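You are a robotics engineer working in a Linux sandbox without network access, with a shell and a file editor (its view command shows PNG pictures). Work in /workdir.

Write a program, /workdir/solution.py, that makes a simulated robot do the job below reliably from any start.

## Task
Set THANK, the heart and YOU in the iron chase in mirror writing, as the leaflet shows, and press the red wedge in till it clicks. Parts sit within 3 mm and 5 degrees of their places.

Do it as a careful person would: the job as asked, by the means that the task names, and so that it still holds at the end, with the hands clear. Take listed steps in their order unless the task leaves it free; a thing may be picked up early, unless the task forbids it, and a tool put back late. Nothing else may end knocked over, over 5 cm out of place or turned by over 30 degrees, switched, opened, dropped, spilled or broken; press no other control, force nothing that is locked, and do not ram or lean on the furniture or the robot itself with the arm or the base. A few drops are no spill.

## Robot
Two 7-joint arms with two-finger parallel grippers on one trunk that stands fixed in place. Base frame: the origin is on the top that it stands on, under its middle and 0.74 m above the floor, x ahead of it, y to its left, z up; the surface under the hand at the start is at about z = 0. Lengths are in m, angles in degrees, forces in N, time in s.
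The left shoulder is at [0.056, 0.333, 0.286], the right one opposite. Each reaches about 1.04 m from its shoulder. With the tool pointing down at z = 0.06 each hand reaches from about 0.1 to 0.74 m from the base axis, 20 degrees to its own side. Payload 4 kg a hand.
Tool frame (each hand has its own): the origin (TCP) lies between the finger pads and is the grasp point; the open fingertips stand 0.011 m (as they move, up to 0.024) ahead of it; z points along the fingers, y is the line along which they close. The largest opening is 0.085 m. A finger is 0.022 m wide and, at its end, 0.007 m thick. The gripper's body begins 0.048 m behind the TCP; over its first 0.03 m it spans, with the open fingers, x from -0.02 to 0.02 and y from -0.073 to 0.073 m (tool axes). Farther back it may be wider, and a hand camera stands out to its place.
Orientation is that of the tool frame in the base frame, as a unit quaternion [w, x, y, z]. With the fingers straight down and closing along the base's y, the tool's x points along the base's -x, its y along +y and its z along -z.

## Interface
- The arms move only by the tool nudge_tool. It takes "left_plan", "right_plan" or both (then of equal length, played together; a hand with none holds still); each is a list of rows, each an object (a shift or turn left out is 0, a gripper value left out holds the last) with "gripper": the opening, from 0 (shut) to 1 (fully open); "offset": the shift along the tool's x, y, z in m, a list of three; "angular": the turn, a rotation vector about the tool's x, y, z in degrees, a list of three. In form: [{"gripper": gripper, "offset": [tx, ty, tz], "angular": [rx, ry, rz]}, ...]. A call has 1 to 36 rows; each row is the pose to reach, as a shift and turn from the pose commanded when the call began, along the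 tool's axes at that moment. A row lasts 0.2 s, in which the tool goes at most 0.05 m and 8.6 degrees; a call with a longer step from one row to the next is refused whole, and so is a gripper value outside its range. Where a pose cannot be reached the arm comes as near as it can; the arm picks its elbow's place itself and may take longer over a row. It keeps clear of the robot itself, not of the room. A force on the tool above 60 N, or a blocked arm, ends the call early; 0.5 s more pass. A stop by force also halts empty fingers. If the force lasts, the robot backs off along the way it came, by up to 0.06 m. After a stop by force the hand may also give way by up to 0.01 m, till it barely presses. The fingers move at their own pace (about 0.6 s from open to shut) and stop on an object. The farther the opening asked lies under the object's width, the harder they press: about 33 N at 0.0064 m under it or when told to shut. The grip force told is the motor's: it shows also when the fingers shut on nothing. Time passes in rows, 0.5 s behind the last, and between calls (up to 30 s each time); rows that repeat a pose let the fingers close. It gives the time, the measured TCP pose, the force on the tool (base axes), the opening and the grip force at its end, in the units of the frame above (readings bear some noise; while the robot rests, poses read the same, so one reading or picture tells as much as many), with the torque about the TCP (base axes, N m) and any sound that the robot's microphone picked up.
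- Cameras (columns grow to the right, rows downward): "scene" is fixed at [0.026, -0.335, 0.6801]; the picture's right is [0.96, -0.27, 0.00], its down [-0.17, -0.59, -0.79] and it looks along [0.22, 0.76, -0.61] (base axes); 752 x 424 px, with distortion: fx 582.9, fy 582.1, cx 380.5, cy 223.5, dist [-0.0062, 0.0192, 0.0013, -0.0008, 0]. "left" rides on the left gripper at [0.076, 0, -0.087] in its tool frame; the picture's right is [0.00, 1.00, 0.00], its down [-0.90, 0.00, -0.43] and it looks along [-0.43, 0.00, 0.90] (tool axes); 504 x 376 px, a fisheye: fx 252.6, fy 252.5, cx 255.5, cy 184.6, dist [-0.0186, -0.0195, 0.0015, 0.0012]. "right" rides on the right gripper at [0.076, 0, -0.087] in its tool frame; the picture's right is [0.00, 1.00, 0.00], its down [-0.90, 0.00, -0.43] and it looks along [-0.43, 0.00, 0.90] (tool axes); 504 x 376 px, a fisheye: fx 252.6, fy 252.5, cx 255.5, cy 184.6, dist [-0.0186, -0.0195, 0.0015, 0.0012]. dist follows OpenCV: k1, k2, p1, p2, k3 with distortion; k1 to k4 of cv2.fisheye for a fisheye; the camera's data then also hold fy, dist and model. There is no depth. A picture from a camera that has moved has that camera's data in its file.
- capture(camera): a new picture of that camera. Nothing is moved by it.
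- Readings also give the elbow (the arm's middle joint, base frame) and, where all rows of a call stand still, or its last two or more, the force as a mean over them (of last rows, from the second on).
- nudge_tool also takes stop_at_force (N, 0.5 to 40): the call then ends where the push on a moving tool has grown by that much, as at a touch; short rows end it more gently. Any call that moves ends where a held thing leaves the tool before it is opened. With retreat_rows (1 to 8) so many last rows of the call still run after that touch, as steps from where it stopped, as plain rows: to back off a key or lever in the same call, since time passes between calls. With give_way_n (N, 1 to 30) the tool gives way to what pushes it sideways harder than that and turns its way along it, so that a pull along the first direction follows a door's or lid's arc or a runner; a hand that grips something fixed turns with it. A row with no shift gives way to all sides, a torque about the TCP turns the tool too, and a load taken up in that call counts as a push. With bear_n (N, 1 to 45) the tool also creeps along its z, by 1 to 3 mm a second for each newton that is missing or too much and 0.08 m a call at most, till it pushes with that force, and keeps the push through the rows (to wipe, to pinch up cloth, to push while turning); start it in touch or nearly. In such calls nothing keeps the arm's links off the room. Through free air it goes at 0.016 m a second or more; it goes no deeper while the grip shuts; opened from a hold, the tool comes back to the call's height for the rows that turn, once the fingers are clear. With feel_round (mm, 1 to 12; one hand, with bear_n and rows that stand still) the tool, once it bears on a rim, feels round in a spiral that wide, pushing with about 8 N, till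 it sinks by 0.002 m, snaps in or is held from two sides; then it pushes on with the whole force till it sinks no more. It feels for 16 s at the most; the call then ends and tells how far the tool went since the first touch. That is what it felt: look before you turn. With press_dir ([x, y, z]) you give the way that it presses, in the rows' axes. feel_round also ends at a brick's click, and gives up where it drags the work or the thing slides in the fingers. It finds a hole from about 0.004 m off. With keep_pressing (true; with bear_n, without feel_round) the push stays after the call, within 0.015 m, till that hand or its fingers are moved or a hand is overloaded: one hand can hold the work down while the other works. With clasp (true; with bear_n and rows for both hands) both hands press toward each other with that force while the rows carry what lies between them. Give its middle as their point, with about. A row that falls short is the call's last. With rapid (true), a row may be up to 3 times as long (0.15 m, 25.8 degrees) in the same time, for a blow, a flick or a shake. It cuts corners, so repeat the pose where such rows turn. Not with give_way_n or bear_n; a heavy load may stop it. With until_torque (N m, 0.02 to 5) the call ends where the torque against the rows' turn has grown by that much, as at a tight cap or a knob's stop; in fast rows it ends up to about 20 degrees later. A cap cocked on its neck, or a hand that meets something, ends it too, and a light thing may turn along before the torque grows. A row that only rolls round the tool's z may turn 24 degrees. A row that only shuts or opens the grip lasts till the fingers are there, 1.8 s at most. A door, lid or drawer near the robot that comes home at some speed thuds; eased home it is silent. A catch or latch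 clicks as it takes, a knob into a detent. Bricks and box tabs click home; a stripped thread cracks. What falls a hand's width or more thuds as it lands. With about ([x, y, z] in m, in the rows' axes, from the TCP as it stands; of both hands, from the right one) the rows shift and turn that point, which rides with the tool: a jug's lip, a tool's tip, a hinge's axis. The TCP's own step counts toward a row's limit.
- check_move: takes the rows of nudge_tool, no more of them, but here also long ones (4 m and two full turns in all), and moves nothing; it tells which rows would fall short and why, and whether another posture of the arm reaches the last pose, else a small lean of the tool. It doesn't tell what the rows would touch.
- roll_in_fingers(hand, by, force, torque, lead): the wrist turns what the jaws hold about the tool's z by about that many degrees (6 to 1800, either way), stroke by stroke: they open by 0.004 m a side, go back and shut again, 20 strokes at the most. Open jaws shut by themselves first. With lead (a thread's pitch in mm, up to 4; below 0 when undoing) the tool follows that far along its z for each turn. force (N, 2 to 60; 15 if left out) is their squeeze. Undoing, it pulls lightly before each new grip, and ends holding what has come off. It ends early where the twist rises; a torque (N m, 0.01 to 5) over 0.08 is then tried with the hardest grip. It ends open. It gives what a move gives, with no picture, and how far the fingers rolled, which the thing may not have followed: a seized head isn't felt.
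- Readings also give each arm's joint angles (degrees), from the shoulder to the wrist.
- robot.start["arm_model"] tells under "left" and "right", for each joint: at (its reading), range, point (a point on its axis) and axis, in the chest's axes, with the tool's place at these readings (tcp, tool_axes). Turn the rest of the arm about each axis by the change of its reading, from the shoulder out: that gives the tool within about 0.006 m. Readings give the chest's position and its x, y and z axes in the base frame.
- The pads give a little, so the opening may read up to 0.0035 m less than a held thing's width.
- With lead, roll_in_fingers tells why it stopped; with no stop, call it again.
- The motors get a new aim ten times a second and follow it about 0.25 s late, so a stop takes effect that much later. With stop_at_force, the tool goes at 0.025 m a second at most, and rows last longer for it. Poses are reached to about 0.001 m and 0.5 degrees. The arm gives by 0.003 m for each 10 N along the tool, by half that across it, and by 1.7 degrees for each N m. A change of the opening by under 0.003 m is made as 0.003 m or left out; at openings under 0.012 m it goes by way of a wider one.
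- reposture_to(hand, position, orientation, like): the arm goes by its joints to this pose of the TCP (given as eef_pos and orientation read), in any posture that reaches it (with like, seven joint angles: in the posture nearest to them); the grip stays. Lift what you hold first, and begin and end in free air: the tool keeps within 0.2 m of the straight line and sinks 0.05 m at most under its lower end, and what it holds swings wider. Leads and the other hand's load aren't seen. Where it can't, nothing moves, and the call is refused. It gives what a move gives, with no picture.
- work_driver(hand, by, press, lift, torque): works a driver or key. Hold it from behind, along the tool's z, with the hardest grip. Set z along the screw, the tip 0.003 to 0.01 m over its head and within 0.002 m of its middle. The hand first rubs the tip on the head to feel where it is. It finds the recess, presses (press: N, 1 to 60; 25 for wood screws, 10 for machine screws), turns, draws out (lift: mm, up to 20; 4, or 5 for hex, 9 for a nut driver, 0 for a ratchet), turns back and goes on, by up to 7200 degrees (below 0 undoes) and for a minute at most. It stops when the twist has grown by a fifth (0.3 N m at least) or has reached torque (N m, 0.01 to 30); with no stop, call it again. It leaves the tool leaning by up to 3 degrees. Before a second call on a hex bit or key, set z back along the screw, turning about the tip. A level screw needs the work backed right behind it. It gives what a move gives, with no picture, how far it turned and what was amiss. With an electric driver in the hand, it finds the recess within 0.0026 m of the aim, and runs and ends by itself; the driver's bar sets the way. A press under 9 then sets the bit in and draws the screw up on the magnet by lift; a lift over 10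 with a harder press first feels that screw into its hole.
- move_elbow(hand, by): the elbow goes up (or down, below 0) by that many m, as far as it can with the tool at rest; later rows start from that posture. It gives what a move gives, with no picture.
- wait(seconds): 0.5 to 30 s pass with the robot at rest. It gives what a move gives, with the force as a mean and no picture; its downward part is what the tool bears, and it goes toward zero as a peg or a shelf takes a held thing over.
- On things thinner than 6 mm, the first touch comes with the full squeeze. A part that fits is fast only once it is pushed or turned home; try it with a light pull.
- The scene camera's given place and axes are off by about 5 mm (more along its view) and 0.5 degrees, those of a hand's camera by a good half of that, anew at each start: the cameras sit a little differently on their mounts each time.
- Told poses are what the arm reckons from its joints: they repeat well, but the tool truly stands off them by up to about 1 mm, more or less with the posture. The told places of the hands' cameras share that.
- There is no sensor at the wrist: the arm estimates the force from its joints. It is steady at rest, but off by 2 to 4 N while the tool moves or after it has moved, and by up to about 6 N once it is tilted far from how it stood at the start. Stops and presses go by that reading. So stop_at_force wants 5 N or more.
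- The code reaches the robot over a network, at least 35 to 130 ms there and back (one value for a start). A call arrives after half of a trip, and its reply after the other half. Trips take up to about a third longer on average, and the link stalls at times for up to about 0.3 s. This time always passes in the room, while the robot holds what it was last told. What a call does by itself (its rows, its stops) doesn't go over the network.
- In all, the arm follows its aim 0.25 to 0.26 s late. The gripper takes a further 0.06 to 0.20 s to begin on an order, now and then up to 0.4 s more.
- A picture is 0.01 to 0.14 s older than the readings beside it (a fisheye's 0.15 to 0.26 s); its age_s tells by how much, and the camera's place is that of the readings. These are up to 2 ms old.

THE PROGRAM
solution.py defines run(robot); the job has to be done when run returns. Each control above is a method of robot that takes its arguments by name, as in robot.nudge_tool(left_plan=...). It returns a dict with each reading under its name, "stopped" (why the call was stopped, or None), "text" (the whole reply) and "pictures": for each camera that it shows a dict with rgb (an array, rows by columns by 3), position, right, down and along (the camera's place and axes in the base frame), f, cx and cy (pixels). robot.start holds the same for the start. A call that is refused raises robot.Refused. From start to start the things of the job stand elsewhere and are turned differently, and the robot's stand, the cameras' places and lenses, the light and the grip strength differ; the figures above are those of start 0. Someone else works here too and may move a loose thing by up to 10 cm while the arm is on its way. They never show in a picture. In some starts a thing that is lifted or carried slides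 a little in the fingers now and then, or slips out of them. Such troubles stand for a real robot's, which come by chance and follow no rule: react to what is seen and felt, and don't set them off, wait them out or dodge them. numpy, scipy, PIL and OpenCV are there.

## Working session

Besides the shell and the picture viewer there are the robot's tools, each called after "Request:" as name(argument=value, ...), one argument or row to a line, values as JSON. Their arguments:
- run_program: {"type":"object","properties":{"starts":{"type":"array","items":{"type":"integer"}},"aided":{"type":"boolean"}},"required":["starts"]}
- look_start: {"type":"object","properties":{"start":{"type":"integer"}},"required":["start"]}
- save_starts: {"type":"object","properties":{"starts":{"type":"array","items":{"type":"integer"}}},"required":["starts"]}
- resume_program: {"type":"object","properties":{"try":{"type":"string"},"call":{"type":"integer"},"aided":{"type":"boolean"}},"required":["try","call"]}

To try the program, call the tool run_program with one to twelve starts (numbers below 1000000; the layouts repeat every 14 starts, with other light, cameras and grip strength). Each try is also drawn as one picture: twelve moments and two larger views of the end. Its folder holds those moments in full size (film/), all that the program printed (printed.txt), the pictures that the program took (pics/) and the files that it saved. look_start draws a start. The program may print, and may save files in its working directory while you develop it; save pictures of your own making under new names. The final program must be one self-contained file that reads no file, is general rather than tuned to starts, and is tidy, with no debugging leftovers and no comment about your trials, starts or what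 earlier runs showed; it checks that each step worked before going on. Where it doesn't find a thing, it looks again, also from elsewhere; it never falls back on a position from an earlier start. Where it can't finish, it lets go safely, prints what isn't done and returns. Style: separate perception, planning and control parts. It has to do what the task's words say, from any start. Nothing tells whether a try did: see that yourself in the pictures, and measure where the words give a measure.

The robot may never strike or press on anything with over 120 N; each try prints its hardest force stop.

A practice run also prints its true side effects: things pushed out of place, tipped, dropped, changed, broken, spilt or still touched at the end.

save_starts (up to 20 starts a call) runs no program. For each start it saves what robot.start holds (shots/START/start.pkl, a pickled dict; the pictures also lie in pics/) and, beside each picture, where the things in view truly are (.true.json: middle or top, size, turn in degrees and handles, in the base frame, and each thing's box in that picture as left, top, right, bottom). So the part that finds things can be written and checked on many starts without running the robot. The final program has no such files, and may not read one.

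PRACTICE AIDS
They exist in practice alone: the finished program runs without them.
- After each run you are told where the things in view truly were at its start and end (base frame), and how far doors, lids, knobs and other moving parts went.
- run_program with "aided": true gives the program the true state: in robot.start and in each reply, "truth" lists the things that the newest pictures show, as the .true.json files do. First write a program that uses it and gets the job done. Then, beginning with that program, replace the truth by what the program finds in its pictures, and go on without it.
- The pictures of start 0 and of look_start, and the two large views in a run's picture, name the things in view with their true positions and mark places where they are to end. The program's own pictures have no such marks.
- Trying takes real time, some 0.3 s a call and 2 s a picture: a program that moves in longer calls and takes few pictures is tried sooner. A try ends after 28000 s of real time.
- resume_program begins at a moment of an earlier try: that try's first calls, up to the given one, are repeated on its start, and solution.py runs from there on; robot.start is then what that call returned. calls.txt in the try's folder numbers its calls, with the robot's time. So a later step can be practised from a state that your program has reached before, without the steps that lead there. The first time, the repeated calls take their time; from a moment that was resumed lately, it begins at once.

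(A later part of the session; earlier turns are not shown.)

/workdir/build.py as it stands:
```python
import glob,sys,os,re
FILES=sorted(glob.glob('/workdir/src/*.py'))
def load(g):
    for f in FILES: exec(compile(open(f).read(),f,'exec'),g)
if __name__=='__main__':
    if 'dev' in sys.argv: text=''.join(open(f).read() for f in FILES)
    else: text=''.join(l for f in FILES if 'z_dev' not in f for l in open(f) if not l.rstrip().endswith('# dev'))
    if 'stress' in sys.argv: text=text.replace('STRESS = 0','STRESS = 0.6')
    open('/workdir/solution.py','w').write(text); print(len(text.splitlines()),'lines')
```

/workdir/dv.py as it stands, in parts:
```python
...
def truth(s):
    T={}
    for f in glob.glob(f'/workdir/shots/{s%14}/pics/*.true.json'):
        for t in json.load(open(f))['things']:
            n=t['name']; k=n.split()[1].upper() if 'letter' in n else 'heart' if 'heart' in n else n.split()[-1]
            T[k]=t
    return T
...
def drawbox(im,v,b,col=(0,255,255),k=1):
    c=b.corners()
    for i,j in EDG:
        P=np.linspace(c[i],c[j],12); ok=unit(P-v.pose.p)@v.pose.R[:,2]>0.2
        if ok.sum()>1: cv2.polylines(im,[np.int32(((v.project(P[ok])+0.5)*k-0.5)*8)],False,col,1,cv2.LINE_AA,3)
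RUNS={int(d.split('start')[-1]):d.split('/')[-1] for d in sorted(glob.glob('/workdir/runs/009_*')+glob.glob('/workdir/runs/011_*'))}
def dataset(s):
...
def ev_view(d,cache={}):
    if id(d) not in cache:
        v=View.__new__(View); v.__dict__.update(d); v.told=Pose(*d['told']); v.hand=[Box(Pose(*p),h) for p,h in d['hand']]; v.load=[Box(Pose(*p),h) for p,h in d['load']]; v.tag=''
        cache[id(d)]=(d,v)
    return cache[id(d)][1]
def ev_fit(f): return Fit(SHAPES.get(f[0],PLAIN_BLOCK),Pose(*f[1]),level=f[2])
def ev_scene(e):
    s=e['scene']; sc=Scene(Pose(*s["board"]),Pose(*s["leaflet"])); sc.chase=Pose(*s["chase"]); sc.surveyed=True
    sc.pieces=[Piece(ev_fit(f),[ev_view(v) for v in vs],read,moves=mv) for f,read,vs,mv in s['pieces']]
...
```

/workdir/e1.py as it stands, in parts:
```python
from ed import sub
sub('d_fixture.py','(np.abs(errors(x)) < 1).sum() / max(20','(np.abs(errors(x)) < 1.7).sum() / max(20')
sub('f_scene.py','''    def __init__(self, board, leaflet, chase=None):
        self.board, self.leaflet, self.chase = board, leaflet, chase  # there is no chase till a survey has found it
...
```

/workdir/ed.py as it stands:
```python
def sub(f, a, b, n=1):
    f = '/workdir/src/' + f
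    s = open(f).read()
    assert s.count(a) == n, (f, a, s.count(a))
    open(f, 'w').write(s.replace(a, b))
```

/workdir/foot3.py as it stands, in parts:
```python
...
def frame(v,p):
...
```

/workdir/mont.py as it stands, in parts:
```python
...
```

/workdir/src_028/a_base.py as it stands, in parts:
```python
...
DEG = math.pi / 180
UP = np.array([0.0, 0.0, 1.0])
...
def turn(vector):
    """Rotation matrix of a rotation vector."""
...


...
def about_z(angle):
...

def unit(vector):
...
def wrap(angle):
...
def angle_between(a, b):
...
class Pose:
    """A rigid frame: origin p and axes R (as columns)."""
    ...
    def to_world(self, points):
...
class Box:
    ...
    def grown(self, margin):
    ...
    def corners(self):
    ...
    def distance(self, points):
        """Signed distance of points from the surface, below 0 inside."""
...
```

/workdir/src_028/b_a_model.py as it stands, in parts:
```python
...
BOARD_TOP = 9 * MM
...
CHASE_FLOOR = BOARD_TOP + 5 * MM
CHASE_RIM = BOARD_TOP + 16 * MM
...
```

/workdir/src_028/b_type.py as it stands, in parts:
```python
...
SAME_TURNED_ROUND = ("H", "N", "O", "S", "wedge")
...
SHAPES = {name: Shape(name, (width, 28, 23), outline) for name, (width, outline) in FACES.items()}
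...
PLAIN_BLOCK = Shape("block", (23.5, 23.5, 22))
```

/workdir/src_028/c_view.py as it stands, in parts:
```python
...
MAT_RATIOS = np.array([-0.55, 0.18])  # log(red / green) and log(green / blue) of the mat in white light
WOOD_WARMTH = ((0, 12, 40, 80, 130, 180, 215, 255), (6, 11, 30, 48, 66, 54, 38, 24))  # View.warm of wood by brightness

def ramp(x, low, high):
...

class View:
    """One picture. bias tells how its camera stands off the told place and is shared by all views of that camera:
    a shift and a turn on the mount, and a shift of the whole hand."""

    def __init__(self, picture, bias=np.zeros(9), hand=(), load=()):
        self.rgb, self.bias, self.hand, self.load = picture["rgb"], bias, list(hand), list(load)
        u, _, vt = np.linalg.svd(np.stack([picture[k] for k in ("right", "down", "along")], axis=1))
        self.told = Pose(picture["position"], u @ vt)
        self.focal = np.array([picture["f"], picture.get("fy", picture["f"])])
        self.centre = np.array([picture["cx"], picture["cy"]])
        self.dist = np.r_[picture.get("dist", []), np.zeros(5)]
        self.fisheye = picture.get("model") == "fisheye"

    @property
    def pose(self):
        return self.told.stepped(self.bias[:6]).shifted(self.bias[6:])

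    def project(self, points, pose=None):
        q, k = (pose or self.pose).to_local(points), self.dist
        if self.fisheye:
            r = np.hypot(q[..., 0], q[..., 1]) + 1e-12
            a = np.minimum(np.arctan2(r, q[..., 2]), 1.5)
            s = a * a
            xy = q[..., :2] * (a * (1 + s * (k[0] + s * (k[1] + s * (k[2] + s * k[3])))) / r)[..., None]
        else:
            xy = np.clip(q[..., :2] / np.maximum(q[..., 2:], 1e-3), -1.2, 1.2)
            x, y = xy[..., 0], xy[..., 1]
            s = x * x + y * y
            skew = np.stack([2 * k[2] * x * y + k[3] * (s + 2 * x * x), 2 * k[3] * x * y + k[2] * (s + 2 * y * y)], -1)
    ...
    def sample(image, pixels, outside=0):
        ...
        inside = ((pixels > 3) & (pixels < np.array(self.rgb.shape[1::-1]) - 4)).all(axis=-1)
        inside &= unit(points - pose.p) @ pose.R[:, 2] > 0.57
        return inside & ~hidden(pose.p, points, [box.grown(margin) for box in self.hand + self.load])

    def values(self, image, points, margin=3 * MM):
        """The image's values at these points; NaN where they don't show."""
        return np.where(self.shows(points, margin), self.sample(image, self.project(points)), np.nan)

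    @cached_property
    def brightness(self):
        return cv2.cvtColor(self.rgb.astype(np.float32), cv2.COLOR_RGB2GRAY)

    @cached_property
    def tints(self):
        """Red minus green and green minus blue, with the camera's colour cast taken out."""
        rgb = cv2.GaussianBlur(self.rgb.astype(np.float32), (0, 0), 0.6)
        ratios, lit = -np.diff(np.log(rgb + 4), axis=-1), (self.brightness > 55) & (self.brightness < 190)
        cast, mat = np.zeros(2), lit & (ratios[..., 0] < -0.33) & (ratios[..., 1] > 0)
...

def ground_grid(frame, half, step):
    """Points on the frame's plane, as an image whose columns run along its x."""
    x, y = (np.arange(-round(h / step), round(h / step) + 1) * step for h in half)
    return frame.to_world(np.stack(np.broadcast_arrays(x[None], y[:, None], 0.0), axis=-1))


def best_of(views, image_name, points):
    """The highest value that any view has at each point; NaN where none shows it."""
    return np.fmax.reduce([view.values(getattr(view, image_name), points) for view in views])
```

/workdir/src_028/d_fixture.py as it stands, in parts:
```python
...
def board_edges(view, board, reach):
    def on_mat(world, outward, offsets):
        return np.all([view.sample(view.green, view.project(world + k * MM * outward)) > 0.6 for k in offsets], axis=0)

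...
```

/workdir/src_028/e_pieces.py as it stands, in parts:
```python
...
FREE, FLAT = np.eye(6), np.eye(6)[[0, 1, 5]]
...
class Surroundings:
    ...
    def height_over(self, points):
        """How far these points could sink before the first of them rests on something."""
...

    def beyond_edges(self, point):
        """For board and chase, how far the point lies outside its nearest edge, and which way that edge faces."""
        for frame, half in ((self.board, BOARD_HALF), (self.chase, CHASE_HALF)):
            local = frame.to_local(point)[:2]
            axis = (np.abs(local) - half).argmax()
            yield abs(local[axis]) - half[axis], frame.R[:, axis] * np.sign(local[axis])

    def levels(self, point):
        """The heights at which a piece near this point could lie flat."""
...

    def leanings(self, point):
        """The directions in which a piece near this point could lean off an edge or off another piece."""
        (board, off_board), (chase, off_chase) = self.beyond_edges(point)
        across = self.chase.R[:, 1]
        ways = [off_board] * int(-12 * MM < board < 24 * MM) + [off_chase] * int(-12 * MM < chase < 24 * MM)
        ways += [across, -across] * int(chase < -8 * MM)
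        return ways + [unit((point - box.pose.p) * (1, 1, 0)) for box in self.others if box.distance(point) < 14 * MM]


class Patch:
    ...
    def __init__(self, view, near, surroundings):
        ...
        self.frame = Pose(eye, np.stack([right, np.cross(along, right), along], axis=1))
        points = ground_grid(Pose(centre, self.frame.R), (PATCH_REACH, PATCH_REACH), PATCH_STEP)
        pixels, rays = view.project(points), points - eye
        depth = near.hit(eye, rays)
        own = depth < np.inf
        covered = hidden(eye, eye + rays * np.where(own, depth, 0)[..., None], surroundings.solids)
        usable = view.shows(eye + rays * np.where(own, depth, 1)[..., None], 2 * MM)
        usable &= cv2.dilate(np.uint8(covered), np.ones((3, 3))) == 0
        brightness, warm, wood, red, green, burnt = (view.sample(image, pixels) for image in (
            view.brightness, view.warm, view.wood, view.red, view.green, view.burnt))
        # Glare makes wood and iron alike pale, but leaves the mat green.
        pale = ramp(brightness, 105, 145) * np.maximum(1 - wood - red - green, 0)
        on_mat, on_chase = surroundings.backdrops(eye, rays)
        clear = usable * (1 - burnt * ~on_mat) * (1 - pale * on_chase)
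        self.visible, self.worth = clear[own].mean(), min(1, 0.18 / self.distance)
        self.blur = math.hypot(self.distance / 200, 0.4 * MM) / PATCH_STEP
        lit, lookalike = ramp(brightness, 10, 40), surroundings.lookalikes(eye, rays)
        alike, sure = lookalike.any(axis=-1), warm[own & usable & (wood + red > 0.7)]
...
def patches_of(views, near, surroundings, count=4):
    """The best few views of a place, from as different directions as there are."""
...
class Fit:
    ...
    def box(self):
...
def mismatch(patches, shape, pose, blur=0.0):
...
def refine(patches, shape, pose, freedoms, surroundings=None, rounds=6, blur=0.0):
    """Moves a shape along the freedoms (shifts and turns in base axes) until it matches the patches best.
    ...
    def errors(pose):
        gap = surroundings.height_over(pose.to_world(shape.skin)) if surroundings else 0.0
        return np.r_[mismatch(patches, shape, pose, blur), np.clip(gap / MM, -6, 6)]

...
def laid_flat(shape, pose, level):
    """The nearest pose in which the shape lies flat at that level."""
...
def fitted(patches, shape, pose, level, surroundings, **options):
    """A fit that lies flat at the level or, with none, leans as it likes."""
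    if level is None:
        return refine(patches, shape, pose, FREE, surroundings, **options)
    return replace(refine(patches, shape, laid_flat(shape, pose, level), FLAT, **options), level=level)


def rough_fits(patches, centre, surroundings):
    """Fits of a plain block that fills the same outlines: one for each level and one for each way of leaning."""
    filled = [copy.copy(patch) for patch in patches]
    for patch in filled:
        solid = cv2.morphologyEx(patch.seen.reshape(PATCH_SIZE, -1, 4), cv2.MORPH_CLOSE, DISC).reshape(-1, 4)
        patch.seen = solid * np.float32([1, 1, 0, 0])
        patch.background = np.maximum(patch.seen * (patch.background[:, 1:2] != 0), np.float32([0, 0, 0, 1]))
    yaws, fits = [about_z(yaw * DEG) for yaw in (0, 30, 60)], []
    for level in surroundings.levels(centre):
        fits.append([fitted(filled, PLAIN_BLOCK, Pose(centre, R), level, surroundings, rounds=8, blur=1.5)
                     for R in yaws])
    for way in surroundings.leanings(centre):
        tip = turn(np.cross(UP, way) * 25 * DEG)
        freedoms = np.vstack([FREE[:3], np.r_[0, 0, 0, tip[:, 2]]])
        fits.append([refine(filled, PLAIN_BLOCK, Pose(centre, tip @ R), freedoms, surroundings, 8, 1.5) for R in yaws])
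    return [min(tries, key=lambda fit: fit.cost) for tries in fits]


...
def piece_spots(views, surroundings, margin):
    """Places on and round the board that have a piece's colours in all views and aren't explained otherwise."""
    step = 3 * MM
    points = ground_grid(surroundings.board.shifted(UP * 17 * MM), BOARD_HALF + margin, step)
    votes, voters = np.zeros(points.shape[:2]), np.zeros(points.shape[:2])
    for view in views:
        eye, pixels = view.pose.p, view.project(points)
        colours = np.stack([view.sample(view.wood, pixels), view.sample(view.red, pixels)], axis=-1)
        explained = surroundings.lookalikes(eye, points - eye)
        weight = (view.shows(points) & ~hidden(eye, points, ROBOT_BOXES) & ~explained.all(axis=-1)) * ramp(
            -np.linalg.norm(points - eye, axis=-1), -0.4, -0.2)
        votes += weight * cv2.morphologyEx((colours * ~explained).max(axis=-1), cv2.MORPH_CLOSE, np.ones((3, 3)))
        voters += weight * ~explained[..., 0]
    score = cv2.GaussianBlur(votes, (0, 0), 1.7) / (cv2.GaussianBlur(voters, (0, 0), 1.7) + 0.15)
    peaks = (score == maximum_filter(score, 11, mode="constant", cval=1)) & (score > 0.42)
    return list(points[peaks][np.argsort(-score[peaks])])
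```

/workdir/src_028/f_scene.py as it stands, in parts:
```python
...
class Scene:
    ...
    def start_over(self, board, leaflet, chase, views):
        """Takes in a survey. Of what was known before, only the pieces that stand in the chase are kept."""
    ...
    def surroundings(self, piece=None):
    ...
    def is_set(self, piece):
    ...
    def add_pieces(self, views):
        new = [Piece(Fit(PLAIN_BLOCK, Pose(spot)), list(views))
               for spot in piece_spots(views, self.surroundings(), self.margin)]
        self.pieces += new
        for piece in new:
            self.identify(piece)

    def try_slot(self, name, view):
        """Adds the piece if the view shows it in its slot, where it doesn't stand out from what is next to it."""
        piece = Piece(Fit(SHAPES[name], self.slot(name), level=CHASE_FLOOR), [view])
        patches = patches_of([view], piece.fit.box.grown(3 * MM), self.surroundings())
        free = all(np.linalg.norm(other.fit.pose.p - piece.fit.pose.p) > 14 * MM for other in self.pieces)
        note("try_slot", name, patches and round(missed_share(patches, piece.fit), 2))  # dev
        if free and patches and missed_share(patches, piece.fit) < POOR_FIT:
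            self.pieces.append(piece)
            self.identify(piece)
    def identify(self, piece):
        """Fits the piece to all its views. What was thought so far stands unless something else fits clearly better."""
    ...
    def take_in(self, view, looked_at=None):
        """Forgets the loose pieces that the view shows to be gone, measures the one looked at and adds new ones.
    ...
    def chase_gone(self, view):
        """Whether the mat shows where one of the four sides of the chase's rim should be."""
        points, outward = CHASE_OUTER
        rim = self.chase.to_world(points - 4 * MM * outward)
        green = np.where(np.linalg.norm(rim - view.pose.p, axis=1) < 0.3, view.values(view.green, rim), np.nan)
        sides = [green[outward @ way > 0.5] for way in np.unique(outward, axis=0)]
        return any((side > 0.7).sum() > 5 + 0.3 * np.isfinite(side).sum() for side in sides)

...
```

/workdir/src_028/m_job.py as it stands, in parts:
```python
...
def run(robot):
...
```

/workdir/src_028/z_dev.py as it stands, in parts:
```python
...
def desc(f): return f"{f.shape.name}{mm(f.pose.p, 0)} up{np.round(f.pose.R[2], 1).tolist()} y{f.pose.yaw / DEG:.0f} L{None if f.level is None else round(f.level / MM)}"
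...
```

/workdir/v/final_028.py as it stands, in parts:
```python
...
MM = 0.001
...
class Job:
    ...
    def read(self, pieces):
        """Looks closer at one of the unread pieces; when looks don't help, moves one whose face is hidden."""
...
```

```bash
cd /workdir; grep -n -o -E "view\.(tints|warm|burnt|full_warmth|green|red|wood)\b|getattr\(view[^)]*\)" src/*.py | sort | uniq -c
python3 - <<'EOF'
import re
from ed import sub
s=open('src/c_view.py').read()
a=s.index("    @cached_property\n    def tints(self):"); b=s.index("def ground_grid")
s=s[:a]+'''    @property
    @lru_cache(maxsize=14)
    def colours(self):
        """Kept for the views used last only, since they take far more memory than the picture."""
        return Colours(self.rgb, self.brightness)


'''+s[b:]
new='''def tints_of(picture, brightness):
    """Red minus green and green minus blue, with the camera's colour cast taken out."""
    rgb = cv2.GaussianBlur(picture.astype(np.float32), (0, 0), 0.6)
    ratios, lit = -np.diff(np.log(rgb + 4), axis=-1), (brightness > 55) & (brightness < 190)
    cast, mat = np.zeros(2), lit & (ratios[..., 0] < -0.33) & (ratios[..., 1] > 0)
    if mat.sum() > 500:
        cast = np.clip(np.median(ratios[mat], axis=0) - MAT_RATIOS, -0.15, 0.15)
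    grey = lit & (np.abs(ratios - cast) < 0.09).all(axis=-1)
    if grey.sum() > 8000:
        cast = np.median(ratios[grey], axis=0)
    return -np.diff(rgb * np.exp([-cast[0], 0, cast[1]]).astype(np.float32), axis=-1)


class Colours:
    """How far each pixel of a picture is green, red, wood, or burnt out by glare or over-exposure.
    warm is a mix of the tints that is 0 on all greys and on the mat, and grows with the light on wood and on red."""

    def __init__(self, picture, brightness):
        tints = tints_of(picture, brightness)
        full_warmth = np.interp(cv2.GaussianBlur(brightness, (0, 0), 1.3), *WOOD_WARMTH).astype(np.float32)
        self.burnt = ramp(cv2.GaussianBlur(picture.min(axis=-1).astype(np.float32), (0, 0), 1), 185, 215)
        self.warm = np.maximum(tints @ np.float32([0.39, 1]), 0) * (1 - self.burnt)
        self.green = ramp(-tints[..., 0] / (brightness + 6), 0.14, 0.28)
        self.red = ramp(tints @ np.float32([1, -1.4]) / (full_warmth + 3), 0.3, 0.9) * (1 - self.burnt)
        self.wood = ramp(self.warm / full_warmth, 0.22, 0.72) * (1 - self.red)


class View:'''
s=s.replace("class View:",new,1)
s=s.replace("# View.warm of wood by brightness","# how warm wood is, by brightness")
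s=s.replace('def best_of(views, image_name, points):\n    """The highest value that any view has at each point; NaN where none shows it."""\n    return np.fmax.reduce([view.values(getattr(view, image_name), points) for view in views])',
 'def best_of(views, colour, points):\n    """The most of a colour that any view has at each point; NaN where none shows it."""\n    return np.fmax.reduce([view.values(getattr(view.colours, colour), points) for view in views])')
open('src/c_view.py','w').write(s)
sub('d_fixture.py','''        return np.all([view.sample(view.green, view.project(world + k * MM * outward)) > 0.6 for k in offsets], axis=0)''',
'''        green = [view.sample(view.colours.green, view.project(world + k * MM * outward)) for k in offsets]
        return np.min(green, axis=0) > 0.6''')
sub('e_pieces.py','''        brightness, warm, wood, red, green, burnt = (view.sample(image, pixels) for image in (
            view.brightness, view.warm, view.wood, view.red, view.green, view.burnt))''',
'''        colours = view.colours
        brightness, warm, wood, red, green, burnt = (view.sample(image, pixels) for image in (
            view.brightness, colours.warm, colours.wood, colours.red, colours.green, colours.burnt))''')
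sub('e_pieces.py','''np.stack([view.sample(view.wood, pixels), view.sample(view.red, pixels)], axis=-1)''','''view.sample(np.dstack([view.colours.wood, view.colours.red]), pixels)''')
sub('f_scene.py','''        green = np.where(np.linalg.norm(rim - view.pose.p, axis=1) < 0.3, view.values(view.green, rim), np.nan)''',
'''        green = np.where(np.linalg.norm(rim - view.pose.p, axis=1) < 0.3, best_of([view], "green", rim), np.nan)''')
EOF
grep -n -E "view\.(tints|warm|burnt|full_warmth|green|red|wood)\b" src/*.py; python3 - <<'EOF'
import sys; sys.path.insert(0,'/workdir')
from dv import *
import importlib.util
sp=importlib.util.spec_from_file_location('old','/workdir/v/final_028.py'); old=importlib.util.module_from_spec(sp); sys.modules['old']=old; sp.loader.exec_module(old)
S=pickle.load(open('/workdir/shots/3/start.pkl','rb'))
for c,p in S['pictures'].items():
    a,b=View(p),old.View(p); t=time.time(); a.colours; t=time.time()-t
    print(c,round(t,3),[(k,getattr(a.colours,k).dtype.name,float(np.abs(getattr(a.colours,k)-getattr(b,k)).max())) for k in ('warm','burnt','green','red','wood')])
EOF
```

```text
      1 src/c_view.py:118:getattr(view, image_name)
      1 src/d_fixture.py:136:view.green
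      1 src/e_pieces.py:309:view.red
      1 src/e_pieces.py:309:view.wood
      1 src/e_pieces.py:98:view.burnt
      1 src/e_pieces.py:98:view.green
      1 src/e_pieces.py:98:view.red
      1 src/e_pieces.py:98:view.warm
      1 src/e_pieces.py:98:view.wood
      1 src/f_scene.py:195:view.green
scene 0.07 [('warm', 'float32', 0.0), ('burnt', 'float32', 0.0), ('green', 'float32', 0.0), ('red', 'float32', 0.0), ('wood', 'float32', 0.0)]
right 0.036 [('warm', 'float32', 0.0), ('burnt', 'float32', 0.0), ('green', 'float32', 0.0), ('red', 'float32', 0.0), ('wood', 'float32', 0.0)]
left 0.034 [('warm', 'float32', 0.0), ('burnt', 'float32', 0.0), ('green', 'float32', 0.0), ('red', 'float32', 0.0), ('wood', 'float32', 0.0)]
```

```bash
cd /workdir; cat > bench.py <<'EOF'
# bench.py tag [filter] : each view after a drop on its own, then all in order
from dv import *
from multiprocessing import Pool
LOG[0]='/dev/null'; cv2.setNumThreads(1)
def load(f):
    B=pickle.load(open(f,'rb')); return B
def judge(B,sc,before):
    c=np.array(B['truth']['centre']); new=[p for p in sc.pieces if p not in before]
    lost=[n for p,(n,was) in before.items() if was and (p not in sc.pieces or not sc.is_set(p) or not p.read)]
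    gone=[n for p,(n,was) in before.items() if not was and p not in sc.pieces]
    best=min(new,key=lambda p:np.linalg.norm(p.fit.pose.p-c),default=None); state='none'; d=0
    if best:
        d=np.linalg.norm(best.fit.pose.p-c)*1e3; tilt=math.acos(np.clip(best.fit.pose.R[2,2],-1,1))/DEG
        right=best.name==B['name'] and abs(tilt-B['truth']['tilt'])<12 and d<4
        state='READ' if right and best.read else 'right' if right else 'WRONGREAD' if best.read and d<30 else 'near' if d<5 else 'off' if d<30 else 'none'
    junk=[p for p in new if p is not best or state=='none']
    return dict(state=state,d=round(d,1),lost=lost,gone=gone,junk=[desc(p.fit) for p in junk],fit=desc(best.fit) if best else '')
def fresh(B):
    sc=ev_scene(B); return sc,{p:(p.name,sc.is_set(p)) for p in sc.pieces}
def case(f):
    B=load(f); V=[ev_view(v) for v in B['views']][:14]; out=[]; t=time.time(); c=np.array(B['truth']['centre'])
    for v in V:
        sc,before=fresh(B); sc.take_in(v); out.append(judge(B,sc,before))
    seq=[]; sc,before=fresh(B)
    for v in V[:7]:
        at=min((p for p in sc.pieces if p not in before and np.linalg.norm(p.fit.pose.p-c)<30*MM),key=lambda p:np.linalg.norm(p.fit.pose.p-c),default=None)
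        sc.take_in(v,at); seq.append(judge(B,sc,before))
    return f,out,seq,time.time()-t
if __name__=='__main__':
    F=sorted(f for f in glob.glob('bench/*.pkl') if len(sys.argv)<3 or any(k in f for k in sys.argv[2:]))
    R=[]; from collections import Counter
    with Pool(2) as pool:
        for f,out,seq,t in pool.imap(case,F):
            s=lambda o:{'READ':'R','right':'r','WRONGREAD':'W','near':'n','off':'o','none':'-'}[o['state']]+'!'*len(o['lost'])+'?'*len(o['gone'])+'j'*len(o['junk'])
            print(f[6:-4].ljust(14),' '.join(map(s,out)).ljust(44),'|',' '.join(map(s,seq)).ljust(26),f'{t:.0f}s',flush=True); R.append((f,out,seq))
    for k in (1,2):
        A=[o for r in R for o in r[k]]; print(dict(Counter(o['state'] for o in A)),'lost',sum(len(o['lost']) for o in A),'junk',sum(len(o['junk']) for o in A))
    pickle.dump(R,open(f'v/bench_{sys.argv[1]}.pkl','wb'))
EOF
export OMP_NUM_THREADS=1 OPENBLAS_NUM_THREADS=1; time timeout 570 python3 bench.py base
```

```text
027_14_A       R r                                          | R R                        8s
027_14_H       o n - - n                                    | o n n R R                  32s
027_14_K       o W n                                        | o R R                      18s
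027_14_N       - r - R o                                    | - r R R R                  24s
027_14_T       o o o R W                                    | o o n R R                  26s
027_14_U       n n o o n o n o r o o - o r                  | n o o o o o o              19s
027_14_heart   o n n o                                      | o r r r                    26s
027_17_H       - - -j W - - o! - - -j - - - -               | - - -j W o!j W! W!         35s
027_17_T       r o r                                        | r R R                      5s
027_20_A       n o o o o o                                  | n r r r r r                54s
027_20_H       n o o o o                                    | n n n n n                  46s
027_20_K       n n r o                                      | n n r r                    15s
027_20_N       n R o                                        | n R R                      18s
027_20_U       o o o o R o - - o - o - o o                  | o o! o!j o!j n!jj o!jj o!j 61s
027_20_Y       r n R R                                      | r r r r                    20s
027_21_A       r n r                                        | r r r                      10s
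027_21_H       n o n o o o                                  | n n r r r r                63s
027_21_K       n n n                                        | n r r                      17s
027_21_N       W! R o o                                     | W! R! R! R!                15s
027_21_O       o o - n o                                    | o o o R R                  21s
027_21_U       n n n r r n                                  | n n n n n n                15s
027_21_Y       R n                                          | R R                        10s
027_21_wedge   r r r r                                      | r r R R                    12s
027_23_H       o o o o! o! o - o o! o n!                    | o o -j o! o!j o!j o!j      61s
027_23_K       n o o o o r r                                | n r r r r r r              72s
027_23_N       o R n                                        | o R R                      14s
027_23_O       o r o n n                                    | o r r r r                  17s
027_23_T       R R?j                                        | R R?j                      8s
027_23_Y       R n                                          | R R                        11s
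027_23_wedge   r r o                                        | r r r                      8s
027_26_A       R r                                          | R R                        9s
027_26_K       r n n o                                      | r r r r                    24s
027_26_O       n n R n                                      | n o R R                    14s
027_26_T       r r                                          | r r                        11s
{'READ': 15, 'right': 25, 'off': 64, 'near': 38, 'none': 23, 'WRONGREAD': 4} lost 6 junk 3
{'READ': 34, 'off': 30, 'near': 25, 'none': 5, 'right': 46, 'WRONGREAD': 4} lost 17 junk 14
real	6m53.739s
user	13m31.898s
sys	0m1.135s
```

```bash
cd /workdir; export OMP_NUM_THREADS=1 OPENBLAS_NUM_THREADS=1; cat > b2.py <<'EOF'
# b2.py case views... : picture of the spot, the found fit and the true fit
from bench import *
def crop(v,c,boxes,spots=(),k=3,r=55):
    im=bgr(v,k); im=np.uint8(255*(im/255.)**0.65)
    for b,col in boxes: drawbox(im,v,b,col,k)
    for s in spots: cv2.circle(im,tuple(np.int32(v.project(s)*k)),4,(255,0,255),-1)
    x,y=np.int32(v.project(c)*k); im=cv2.copyMakeBorder(im,400,400,400,400,0); R=r*k
    return cv2.resize(im[y+400-R:y+400+R,x+400-R:x+400+R],(250,250),interpolation=cv2.INTER_AREA)
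def one(a):
    name,i=a; B=load(f'bench/{name}.pkl'); v=ev_view(B['views'][i]); sc,before=fresh(B); c=np.array(B['truth']['centre'])
    spots=piece_spots([v],sc.surroundings(),sc.margin); sur=sc.surroundings(); sc.take_in(v); o=judge(B,sc,before)
    new=[p for p in sc.pieces if p not in before]; txt=f"{name[4:]} {i} {o['state']} {o['d']}"
    info=''
    if B['fit']:
        T=ev_fit(B['fit']); s=min(spots,key=lambda s:np.linalg.norm(s-c),default=None)
        if s is not None:
            P=patches_of([v],Box(Pose(s),PLAIN_BLOCK.half+5*MM),sur)
            info=f"spot{mm(s-c,0)} "+(f"true {fitted(P,T.shape,T.pose,T.level,sur).doubt:.0f} found {[round(p.fit.doubt) for p in new]}" if P else 'nopatch')
    print(txt,o['fit'],info,f"dist {np.linalg.norm(v.pose.p-c):.2f} slope {angle_between(v.pose.p-c,UP)/DEG:.0f}")
    im=np.vstack([crop(v,c,[],spots),crop(v,c,[(p.fit.box,(0,0,255)) for p in new]+([(ev_fit(B['fit']).box,(0,255,0))] if B['fit'] else []))]); cv2.putText(im,txt,(2,12),0,0.45,(0,255,255),1); return im
if __name__=='__main__':
    A=[('027_'+a.split(':')[0],int(i)) for a in sys.argv[1:] for i in a.split(':')[1].split(',')]
    with Pool(2) as p: ims=p.map(one,A,1)
    while len(ims)%6: ims.append(ims[0]*0)
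    cv2.imwrite('v/b2.png',np.vstack([np.hstack(ims[i:i+6]) for i in range(0,len(ims),6)]))
EOF
python3 b2.py 20_U:0,1,2,3,5,6 23_H:0,1,3 14_T:0,1,2
```

```text
20_U 1 off 17.0 E[250.0, 398.0, 26.0] up[0.0, 0.0, -1.0] y26 L14 spot[-12.0, 34.0, -14.0] true 31 found [42] dist 0.17 slope 62
20_U 2 off 11.6 U[247.0, 375.0, 39.0] up[0.0, 1.0, 0.0] y95 L25 spot[-9.0, 4.0, -14.0] true 23 found [52] dist 0.22 slope 22
20_U 5 off 7.6 E[248.0, 376.0, 28.0] up[0.0, 1.0, 0.0] y172 L14 spot[-15.0, 4.0, -14.0] true 42 found [66] dist 0.16 slope 33
23_H 0 off 5.9 U[254.0, 221.0, 37.0] up[0.0, 0.0, 1.0] y69 L25 spot[-11.0, 5.0, -14.0] true 6 found [50] dist 0.21 slope 16
23_H 1 off 9.0 T[251.0, 219.0, 24.0] up[1.0, 0.0, 0.0] y0 L14 spot[-14.0, -1.0, -14.0] true 10 found [45] dist 0.16 slope 28
14_T 1 off 10.8 T[265.0, 215.0, 34.0] up[-1.0, -0.0, 0.0] y2 L25 spot[-6.0, -4.0, -13.0] true 28 found [123] dist 0.16 slope 44
20_U 0 off 10.4 E[246.0, 374.0, 28.0] up[0.0, 1.0, 0.0] y-7 L14 spot[-15.0, 4.0, -14.0] true 17 found [36] dist 0.22 slope 32
20_U 3 off 12.1 U[258.0, 384.0, 21.0] up[0.0, -0.6, 0.8] y-91 LNone spot[3.0, 1.0, -14.0] true 33 found [77] dist 0.16 slope 32
20_U 6 none 0  spot[-15.0, -11.0, -14.0] true 47 found [] dist 0.15 slope 48
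23_H 3 off 8.4 Y[250.0, 218.0, 26.0] up[0.0, 0.0, 1.0] y-179 L14 spot[-17.0, -7.0, -14.0] true 7 found [20] dist 0.18 slope 22
14_T 0 off 7.1 N[258.0, 208.0, 36.0] up[-1.0, 0.0, 0.0] y0 L25 spot[3.0, 2.0, -13.0] true 13 found [45] dist 0.21 slope 17
14_T 2 off 7.9 T[260.0, 208.0, 24.0] up[-1.0, 0.0, 0.0] y0 L14 spot[-9.0, -7.0, -13.0] true 25 found [104] dist 0.17 slope 47
```

View /workdir/v/b2.png

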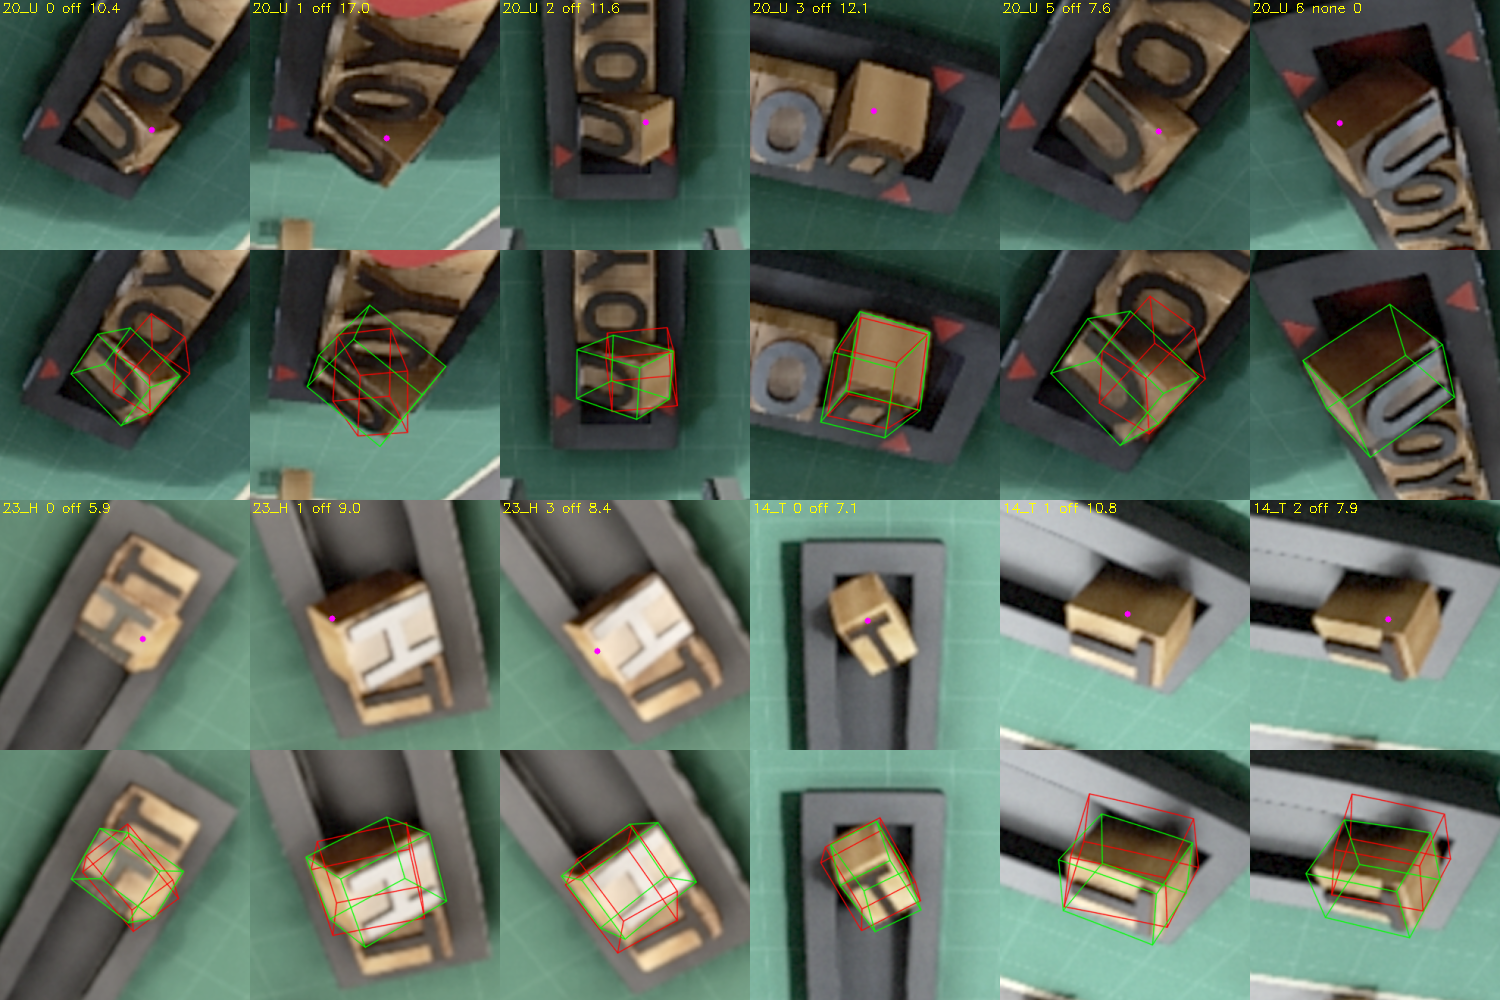

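```bash
cd /workdir; rm -rf src_mem; cp -r src src_mem; ls runs/009_*/shots.pkl runs/011_*/shots.pkl 2>/dev/null | wc -l; ls v/cal*.pkl | wc -l; export OMP_NUM_THREADS=1 OPENBLAS_NUM_THREADS=1; python3 - <<'EOF'
import sys; sys.path.insert(0,'/workdir')
from bench import *
import cProfile,pstats
B=load('bench/027_20_U.pkl'); v=ev_view(B['views'][2]); sc,before=fresh(B)
cProfile.run('sc.take_in(v)','/tmp/p'); pstats.Stats('/tmp/p').sort_stats('cumtime').print_stats(22)
EOF
```

```text
14
14
Tue Dec 29 11:20:01 2026    /tmp/p

         909293 function calls (909273 primitive calls) in 3.681 seconds

   Ordered by: cumulative time
   List reduced from 315 to 22 due to restriction <22>

   ncalls  tottime  percall  cumtime  percall filename:lineno(function)
        1    0.000    0.000    3.681    3.681 {built-in method builtins.exec}
        1    0.000    0.000    3.681    3.681 <string>:1(<module>)
        1    0.000    0.000    3.681    3.681 /workdir/src/f_scene.py:161(take_in)
        1    0.000    0.000    3.614    3.614 /workdir/src/f_scene.py:114(add_pieces)
        1    0.000    0.000    3.434    3.434 /workdir/src/f_scene.py:131(identify)
        1    0.001    0.001    3.400    3.400 /workdir/src/e_pieces.py:291(recognise)
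       10    0.010    0.001    2.668    0.267 /workdir/src/e_pieces.py:273(best_round)
     4134    0.028    0.000    2.251    0.001 /workdir/src/e_pieces.py:204(mismatch)
     4134    0.651    0.000    2.222    0.001 /workdir/src/e_pieces.py:137(errors)
       44    0.053    0.001    1.927    0.044 /workdir/src/e_pieces.py:216(refine)
     1924    0.011    0.000    1.792    0.001 /workdir/src/e_pieces.py:224(errors)
       38    0.000    0.000    1.421    0.037 /workdir/src/e_pieces.py:248(fitted)
       10    0.002    0.000    1.243    0.124 {method 'sort' of 'list' objects}
     2208    0.012    0.000    1.241    0.001 /workdir/src/e_pieces.py:279(<lambda>)
     4137    0.151    0.000    1.182    0.000 /workdir/src/e_pieces.py:124(draw)
        1    0.000    0.000    0.711    0.711 /workdir/src/e_pieces.py:255(rough_fits)
      965    0.068    0.000    0.642    0.001 /workdir/src/e_pieces.py:47(height_over)
     6946    0.176    0.000    0.434    0.000 /workdir/src/a_base.py:118(hit)
     4137    0.421    0.000    0.421    0.000 {resize}
        1    0.000    0.000    0.389    0.389 /workdir/src/e_pieces.py:283(rivals)
     7024    0.366    0.000    0.366    0.000 {GaussianBlur}
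    16606    0.110    0.000    0.325    0.000 /workdir/src/a_base.py:113(distance)
```

```bash
cd /workdir; export OMP_NUM_THREADS=1 OPENBLAS_NUM_THREADS=1; cat > bench2.py <<'EOF'
# bench2.py tag : the survey of each layout, and single close views of it
from dv import *
from multiprocessing import Pool
from collections import Counter
LOG[0]='/dev/null'; cv2.setNumThreads(1)
def states(sc,T,only=None):
    out={}; used=set()
    for k,t in T.items():
        if k not in SHAPES: continue
        c=np.array(t['centre']); p=min(sc.pieces,key=lambda p:np.linalg.norm(p.fit.pose.p-c),default=None)
        d=np.linalg.norm(p.fit.pose.p-c)*1e3 if p else 99
        if d>20:
            if only is None or only(c): out[k]='-'
            continue
        used.add(p); tilt=math.acos(np.clip(p.fit.pose.R[2,2],-1,1))/DEG; dy=wrap(p.fit.pose.yaw-t['yaw']*DEG)/DEG
        if k in SAME_TURNED_ROUND: dy=(dy+90)%180-90
        right=p.name==k and abs(tilt-t['tilt'])<12 and d<4 and (t['tilt']>45 or abs(dy)<8)
        out[k]='R' if right and p.read else 'r' if right else 'W' if p.read else 'n' if d<5 else 'o'
    return out,len([p for p in sc.pieces if p not in used])
def case(s):
    V,b,c,l=dataset(s); T=truth(s); SV=[v for v in V[3:] if v.tag[0]=='S']; t=time.time()
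    sc=Scene(b,l); sc.start_over(b,l,c,SV); A=[states(sc,T)]; t=time.time()-t
    for v in SV[1::5]:
        sc=Scene(b,l); sc.start_over(b,l,c,[v]); A.append(states(sc,T,lambda c:False))
    return s,A,t
if __name__=='__main__':
    R=[]
    with Pool(2) as pool:
        for s,A,t in pool.imap(case,sorted(RUNS)):
            print(s,' | '.join(''.join(a.values())+'j'*j for a,j in A),f'{t:.0f}s',flush=True); R.append((s,A))
    for sl in (slice(0,1),slice(1,9)):
        print(dict(Counter(x for s,A in R for a,j in A[sl] for x in a.values())),'junk',sum(j for s,A in R for a,j in A[sl]))
    pickle.dump(R,open(f'v/bench2_{sys.argv[1]}.pkl','wb'))
EOF
time python3 bench2.py base
```

```text
14 RRRRRRRRRrRR | RoRnR | nWnRnR 35s
15 RRnrRRnRRRRR | RRnnR | rRnnRoW 47s
16 RRRRRRRrRRRR | RnrrRWR | rnRrrnR 38s
17 RrRRRRRRRRRR | RnRrRR | rrnro 36s
18 RnR-rRR-RRRr | RrRRrR 23s
19 RRRRRRRRnrRR | oRRoR | RRRRoo 30s
20 RRRRnRRRRrRR | RrR | rnnnnrR 40s
21 RRrnRRnrRrRR | RnrRrR | nrR 40s
22 RnRrrRRrRrRr | noRR | rRRrn 33s
23 RnRrRRRRRrRR | RRRRrR | nnrRR 32s
24 RRRrRRrRrrRR | RRRnrR | rnRRo 42s
25 RRRrRRRRRRRR | RRoorR | orR 50s
26 RRrRRRRRRRRR | RnrrR | rRrRoR 39s
27 RRRRRRRRRRRR | rRRoR | nRnno 41s
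{'R': 133, 'r': 24, 'n': 9, '-': 2} junk 0
{'R': 67, 'o': 15, 'n': 29, 'W': 3, 'r': 31} junk 0
real	5m52.756s
user	11m7.860s
sys	0m0.652s
```

```bash
cd /workdir; export OMP_NUM_THREADS=1 OPENBLAS_NUM_THREADS=1; python3 - <<'EOF'
from ed import sub
sub('e_pieces.py','''    def beyond_edges(self, point):''','''    def gaps(self, points):
        """How far each point is from the nearest thing that a piece may rest on; below 0 inside it."""
        reach = np.linalg.norm(points - points[0], axis=1).max() + 15 * MM
        return np.min([box.distance(points) for box in self.supports if box.distance(points[0]) < reach]
                      + [points[:, 2]], axis=0)

    def overlap(self, points):
        """How far, all told, these points of a piece are sunk into other things."""
        return np.linalg.norm(np.minimum(self.gaps(points) + MM, 0)) / 2

    def first_rest(self, point, sight):
        """The first place on the line of sight through the point that could be the middle of a piece."""
        line = point + np.arange(-60, 31)[:, None] * MM * sight
        return line[np.argmax(np.maximum(self.gaps(line), 8 * MM) == max(self.gaps(line).min(), 8 * MM))]

    def beyond_edges(self, point):''')
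sub('e_pieces.py','''        gap = surroundings.height_over(pose.to_world(shape.skin)) if surroundings else 0.0
        return np.r_[mismatch(patches, shape, pose, blur), np.clip(gap / MM, -6, 6)]''','''        skin = pose.to_world(shape.skin)
        unrest = np.array([surroundings.height_over(skin), surroundings.overlap(skin)] if surroundings else [])
        return np.r_[mismatch(patches, shape, pose, blur), np.clip(unrest / MM, 0, 9)]''')
sub('e_pieces.py','''    return replace(refine(patches, shape, laid_flat(shape, pose, level), FLAT, **options), level=level)''',
'''    fit = refine(patches, shape, laid_flat(shape, pose, level), FLAT, **options)
    overlap = surroundings.overlap(fit.pose.to_world(shape.skin))
    return replace(fit, level=level, cost=fit.cost + min(overlap / MM, 6) ** 2)''')
sub('e_pieces.py','''    for level in surroundings.levels(centre):
        fits.append([fitted(filled, PLAIN_BLOCK, Pose(centre, R), level, surroundings, rounds=8, blur=1.5)
                     for R in yaws])
    for way in surroundings.leanings(centre):
        tip = turn(np.cross(UP, way) * 25 * DEG)
        freedoms = np.vstack([FREE[:3], np.r_[0, 0, 0, tip[:, 2]]])
        fits.append([refine(filled, PLAIN_BLOCK, Pose(centre, tip @ R), freedoms, surroundings, 8, 1.5) for R in yaws])
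''','''    sight = unit(sum(patch.frame.R[:, 2] for patch in patches))
    for level, middle in surroundings.levels_along(centre, sight):
        fits.append([fitted(filled, PLAIN_BLOCK, Pose(middle, R), level, surroundings, rounds=8, blur=1.5)
                     for R in yaws])
    middle = surroundings.first_rest(centre, sight)
    for way in surroundings.leanings(middle):
        tip = turn(np.cross(UP, way) * 30 * DEG) @ about_z(math.atan2(way[1], way[0]))
        freedoms = np.vstack([FREE[:3], np.r_[0, 0, 0, tip[:, 2]]])
        fits.append([refine(filled, PLAIN_BLOCK, Pose(middle, tip @ R), freedoms, surroundings, 8, 1.5) for R in yaws])
''')
sub('e_pieces.py','''    def leanings(self, point):''','''    def levels_along(self, point, sight):
        """The levels at which a piece on the line of sight through the point could lie flat, and its middles then."""
        tops = {round(box.corners()[:, 2].max(), 3) for box in self.others}
        for level in sorted({0, BOARD_TOP, CHASE_FLOOR, CHASE_RIM} | tops):
            middle = point + sight * (level + PLAIN_BLOCK.half[2] - point[2]) / sight[2]
            if any(abs(level - possible) < 0.6 * MM for possible in self.levels(middle)):
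                yield level, middle

    def leanings(self, point):''')
EOF
sed -i 's/V=\[ev_view(v) for v in B\[.views.\]\]\[:14\]/V=[ev_view(v) for v in B["views"]][:int(os.environ.get("NV",14))]/; s/for v in V\[:7\]:/for v in V[:int(os.environ.get("NS",7))]:/' bench.py
cat > bsum.py <<'EOF'
import pickle,sys; from collections import Counter
for tag in sys.argv[2:]:
    R=pickle.load(open(f'v/bench_{tag}.pkl','rb')); A=[o for r in R for o in r[1][:int(sys.argv[1])]]; c=Counter(o['state'] for o in A)
    print(tag.ljust(8),{k:c[k] for k in ('READ','right','near','off','none','WRONGREAD')},'lost',sum(len(o['lost']) for o in A),'junk',sum(len(o['junk']) for o in A))
EOF
time NV=4 NS=0 timeout 570 python3 bench.py v1; python3 bsum.py 4 base v1
```

```text
027_14_A       R r                                          |                            9s
027_14_H       o n r n                                      |                            15s
027_14_K       R R n                                        |                            20s
027_14_N       - r - n                                      |                            13s
027_14_T       o n n W                                      |                            17s
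027_14_U       r o o o                                      |                            4s
027_14_heart   o n o n                                      |                            14s
027_17_H       - - - -                                      |                            15s
027_17_T       r o r                                        |                            4s
027_20_A       n n o o                                      |                            14s
027_20_H       n n n n                                      |                            18s
027_20_K       r n r r                                      |                            5s
027_20_N       W! W n                                       |                            14s
027_20_U       o - R n                                      |                            21s
027_20_Y       n n R R                                      |                            5s
027_21_A       r r r                                        |                            4s
027_21_H       n o R -                                      |                            14s
027_21_K       n n r                                        |                            11s
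027_21_N       o R R o                                      |                            16s
027_21_O       n o - r                                      |                            15s
027_21_U       n n n r                                      |                            5s
027_21_Y       R r                                          |                            7s
027_21_wedge   r r r r                                      |                            5s
027_23_H       R o - o                                      |                            18s
027_23_K       r n n o                                      |                            13s
027_23_N       R R o                                        |                            18s
027_23_O       o r o n                                      |                            6s
027_23_T       R R?j                                        |                            4s
027_23_Y       R n                                          |                            8s
027_23_wedge   r r -j                                       |                            4s
027_26_A       R r                                          |                            12s
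027_26_K       n r n n                                      |                            16s
027_26_O       n n R R                                      |                            5s
027_26_T       r r                                          |                            9s
{'READ': 19, 'right': 28, 'off': 21, 'near': 35, 'none': 11, 'WRONGREAD': 3} lost 1 junk 2
{} lost 0 junk 0
base     {'READ': 14, 'right': 20, 'near': 32, 'off': 40, 'none': 8, 'WRONGREAD': 3} lost 2 junk 2
v1       {'READ': 19, 'right': 28, 'near': 35, 'off': 21, 'none': 11, 'WRONGREAD': 3} lost 1 junk 2
real	3m15.960s
user	6m5.650s
sys	0m0.712s
```

```bash
cd /workdir; export OMP_NUM_THREADS=1 OPENBLAS_NUM_THREADS=1; python3 - <<'EOF'
from ed import sub
sub('f_scene.py','''        for piece in new:
            self.identify(piece)
''','''        for piece in new:
            self.locate(piece)
            self.identify(piece)

    def locate(self, piece):
        """Moves a new piece from the spot where its colour was noticed to where a block best fills its outlines."""
        spot, surroundings = piece.fit.pose.p, self.surroundings(piece)
        patches = patches_of(piece.views, piece.fit.box.grown(5 * MM), surroundings)
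        if patches:
            piece.fit = min(rough_fits(patches, spot, surroundings), key=lambda fit: fit.cost)
''')
EOF
time NV=4 NS=0 timeout 570 python3 bench.py v2; python3 bsum.py 4 base v1 v2
```

```text
027_14_A       R r                                          |                            12s
027_14_H       o n n n                                      |                            20s
027_14_K       R W n                                        |                            19s
027_14_N       n r - R                                      |                            17s
027_14_T       o n n R                                      |                            21s
027_14_U       r o o o                                      |                            6s
027_14_heart   o n r n                                      |                            20s
027_17_H       - - n o                                      |                            15s
027_17_T       r R r                                        |                            5s
027_20_A       n o o n                                      |                            22s
027_20_H       n n n n                                      |                            18s
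027_20_K       r n r R                                      |                            6s
027_20_N       o R r                                        |                            16s
027_20_U       -j o n n                                     |                            28s
027_20_Y       r n r r                                      |                            7s
027_21_A       r r r                                        |                            4s
027_21_H       n o o o                                      |                            18s
027_21_K       n n n                                        |                            11s
027_21_N       n R R n                                      |                            15s
027_21_O       n n - R                                      |                            16s
027_21_U       n n n r                                      |                            6s
027_21_Y       R o                                          |                            9s
027_21_wedge   r r r r                                      |                            6s
027_23_H       - o -j n                                     |                            24s
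027_23_K       r n n o                                      |                            17s
027_23_N       n R o                                        |                            18s
027_23_O       o r o o                                      |                            9s
027_23_T       R R?j                                        |                            5s
027_23_Y       R o                                          |                            8s
027_23_wedge   r r -j                                       |                            4s
027_26_A       R r                                          |                            12s
027_26_K       n r n o                                      |                            16s
027_26_O       o n R R                                      |                            6s
027_26_T       n r                                          |                            10s
{'READ': 18, 'right': 27, 'off': 24, 'near': 39, 'WRONGREAD': 1, 'none': 8} lost 0 junk 4
{} lost 0 junk 0
base     {'READ': 14, 'right': 20, 'near': 32, 'off': 40, 'none': 8, 'WRONGREAD': 3} lost 2 junk 2
v1       {'READ': 19, 'right': 28, 'near': 35, 'off': 21, 'none': 11, 'WRONGREAD': 3} lost 1 junk 2
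v2       {'READ': 18, 'right': 27, 'near': 39, 'off': 24, 'none': 8, 'WRONGREAD': 1} lost 0 junk 4
real	3m48.099s
user	7m8.718s
sys	0m0.784s
```

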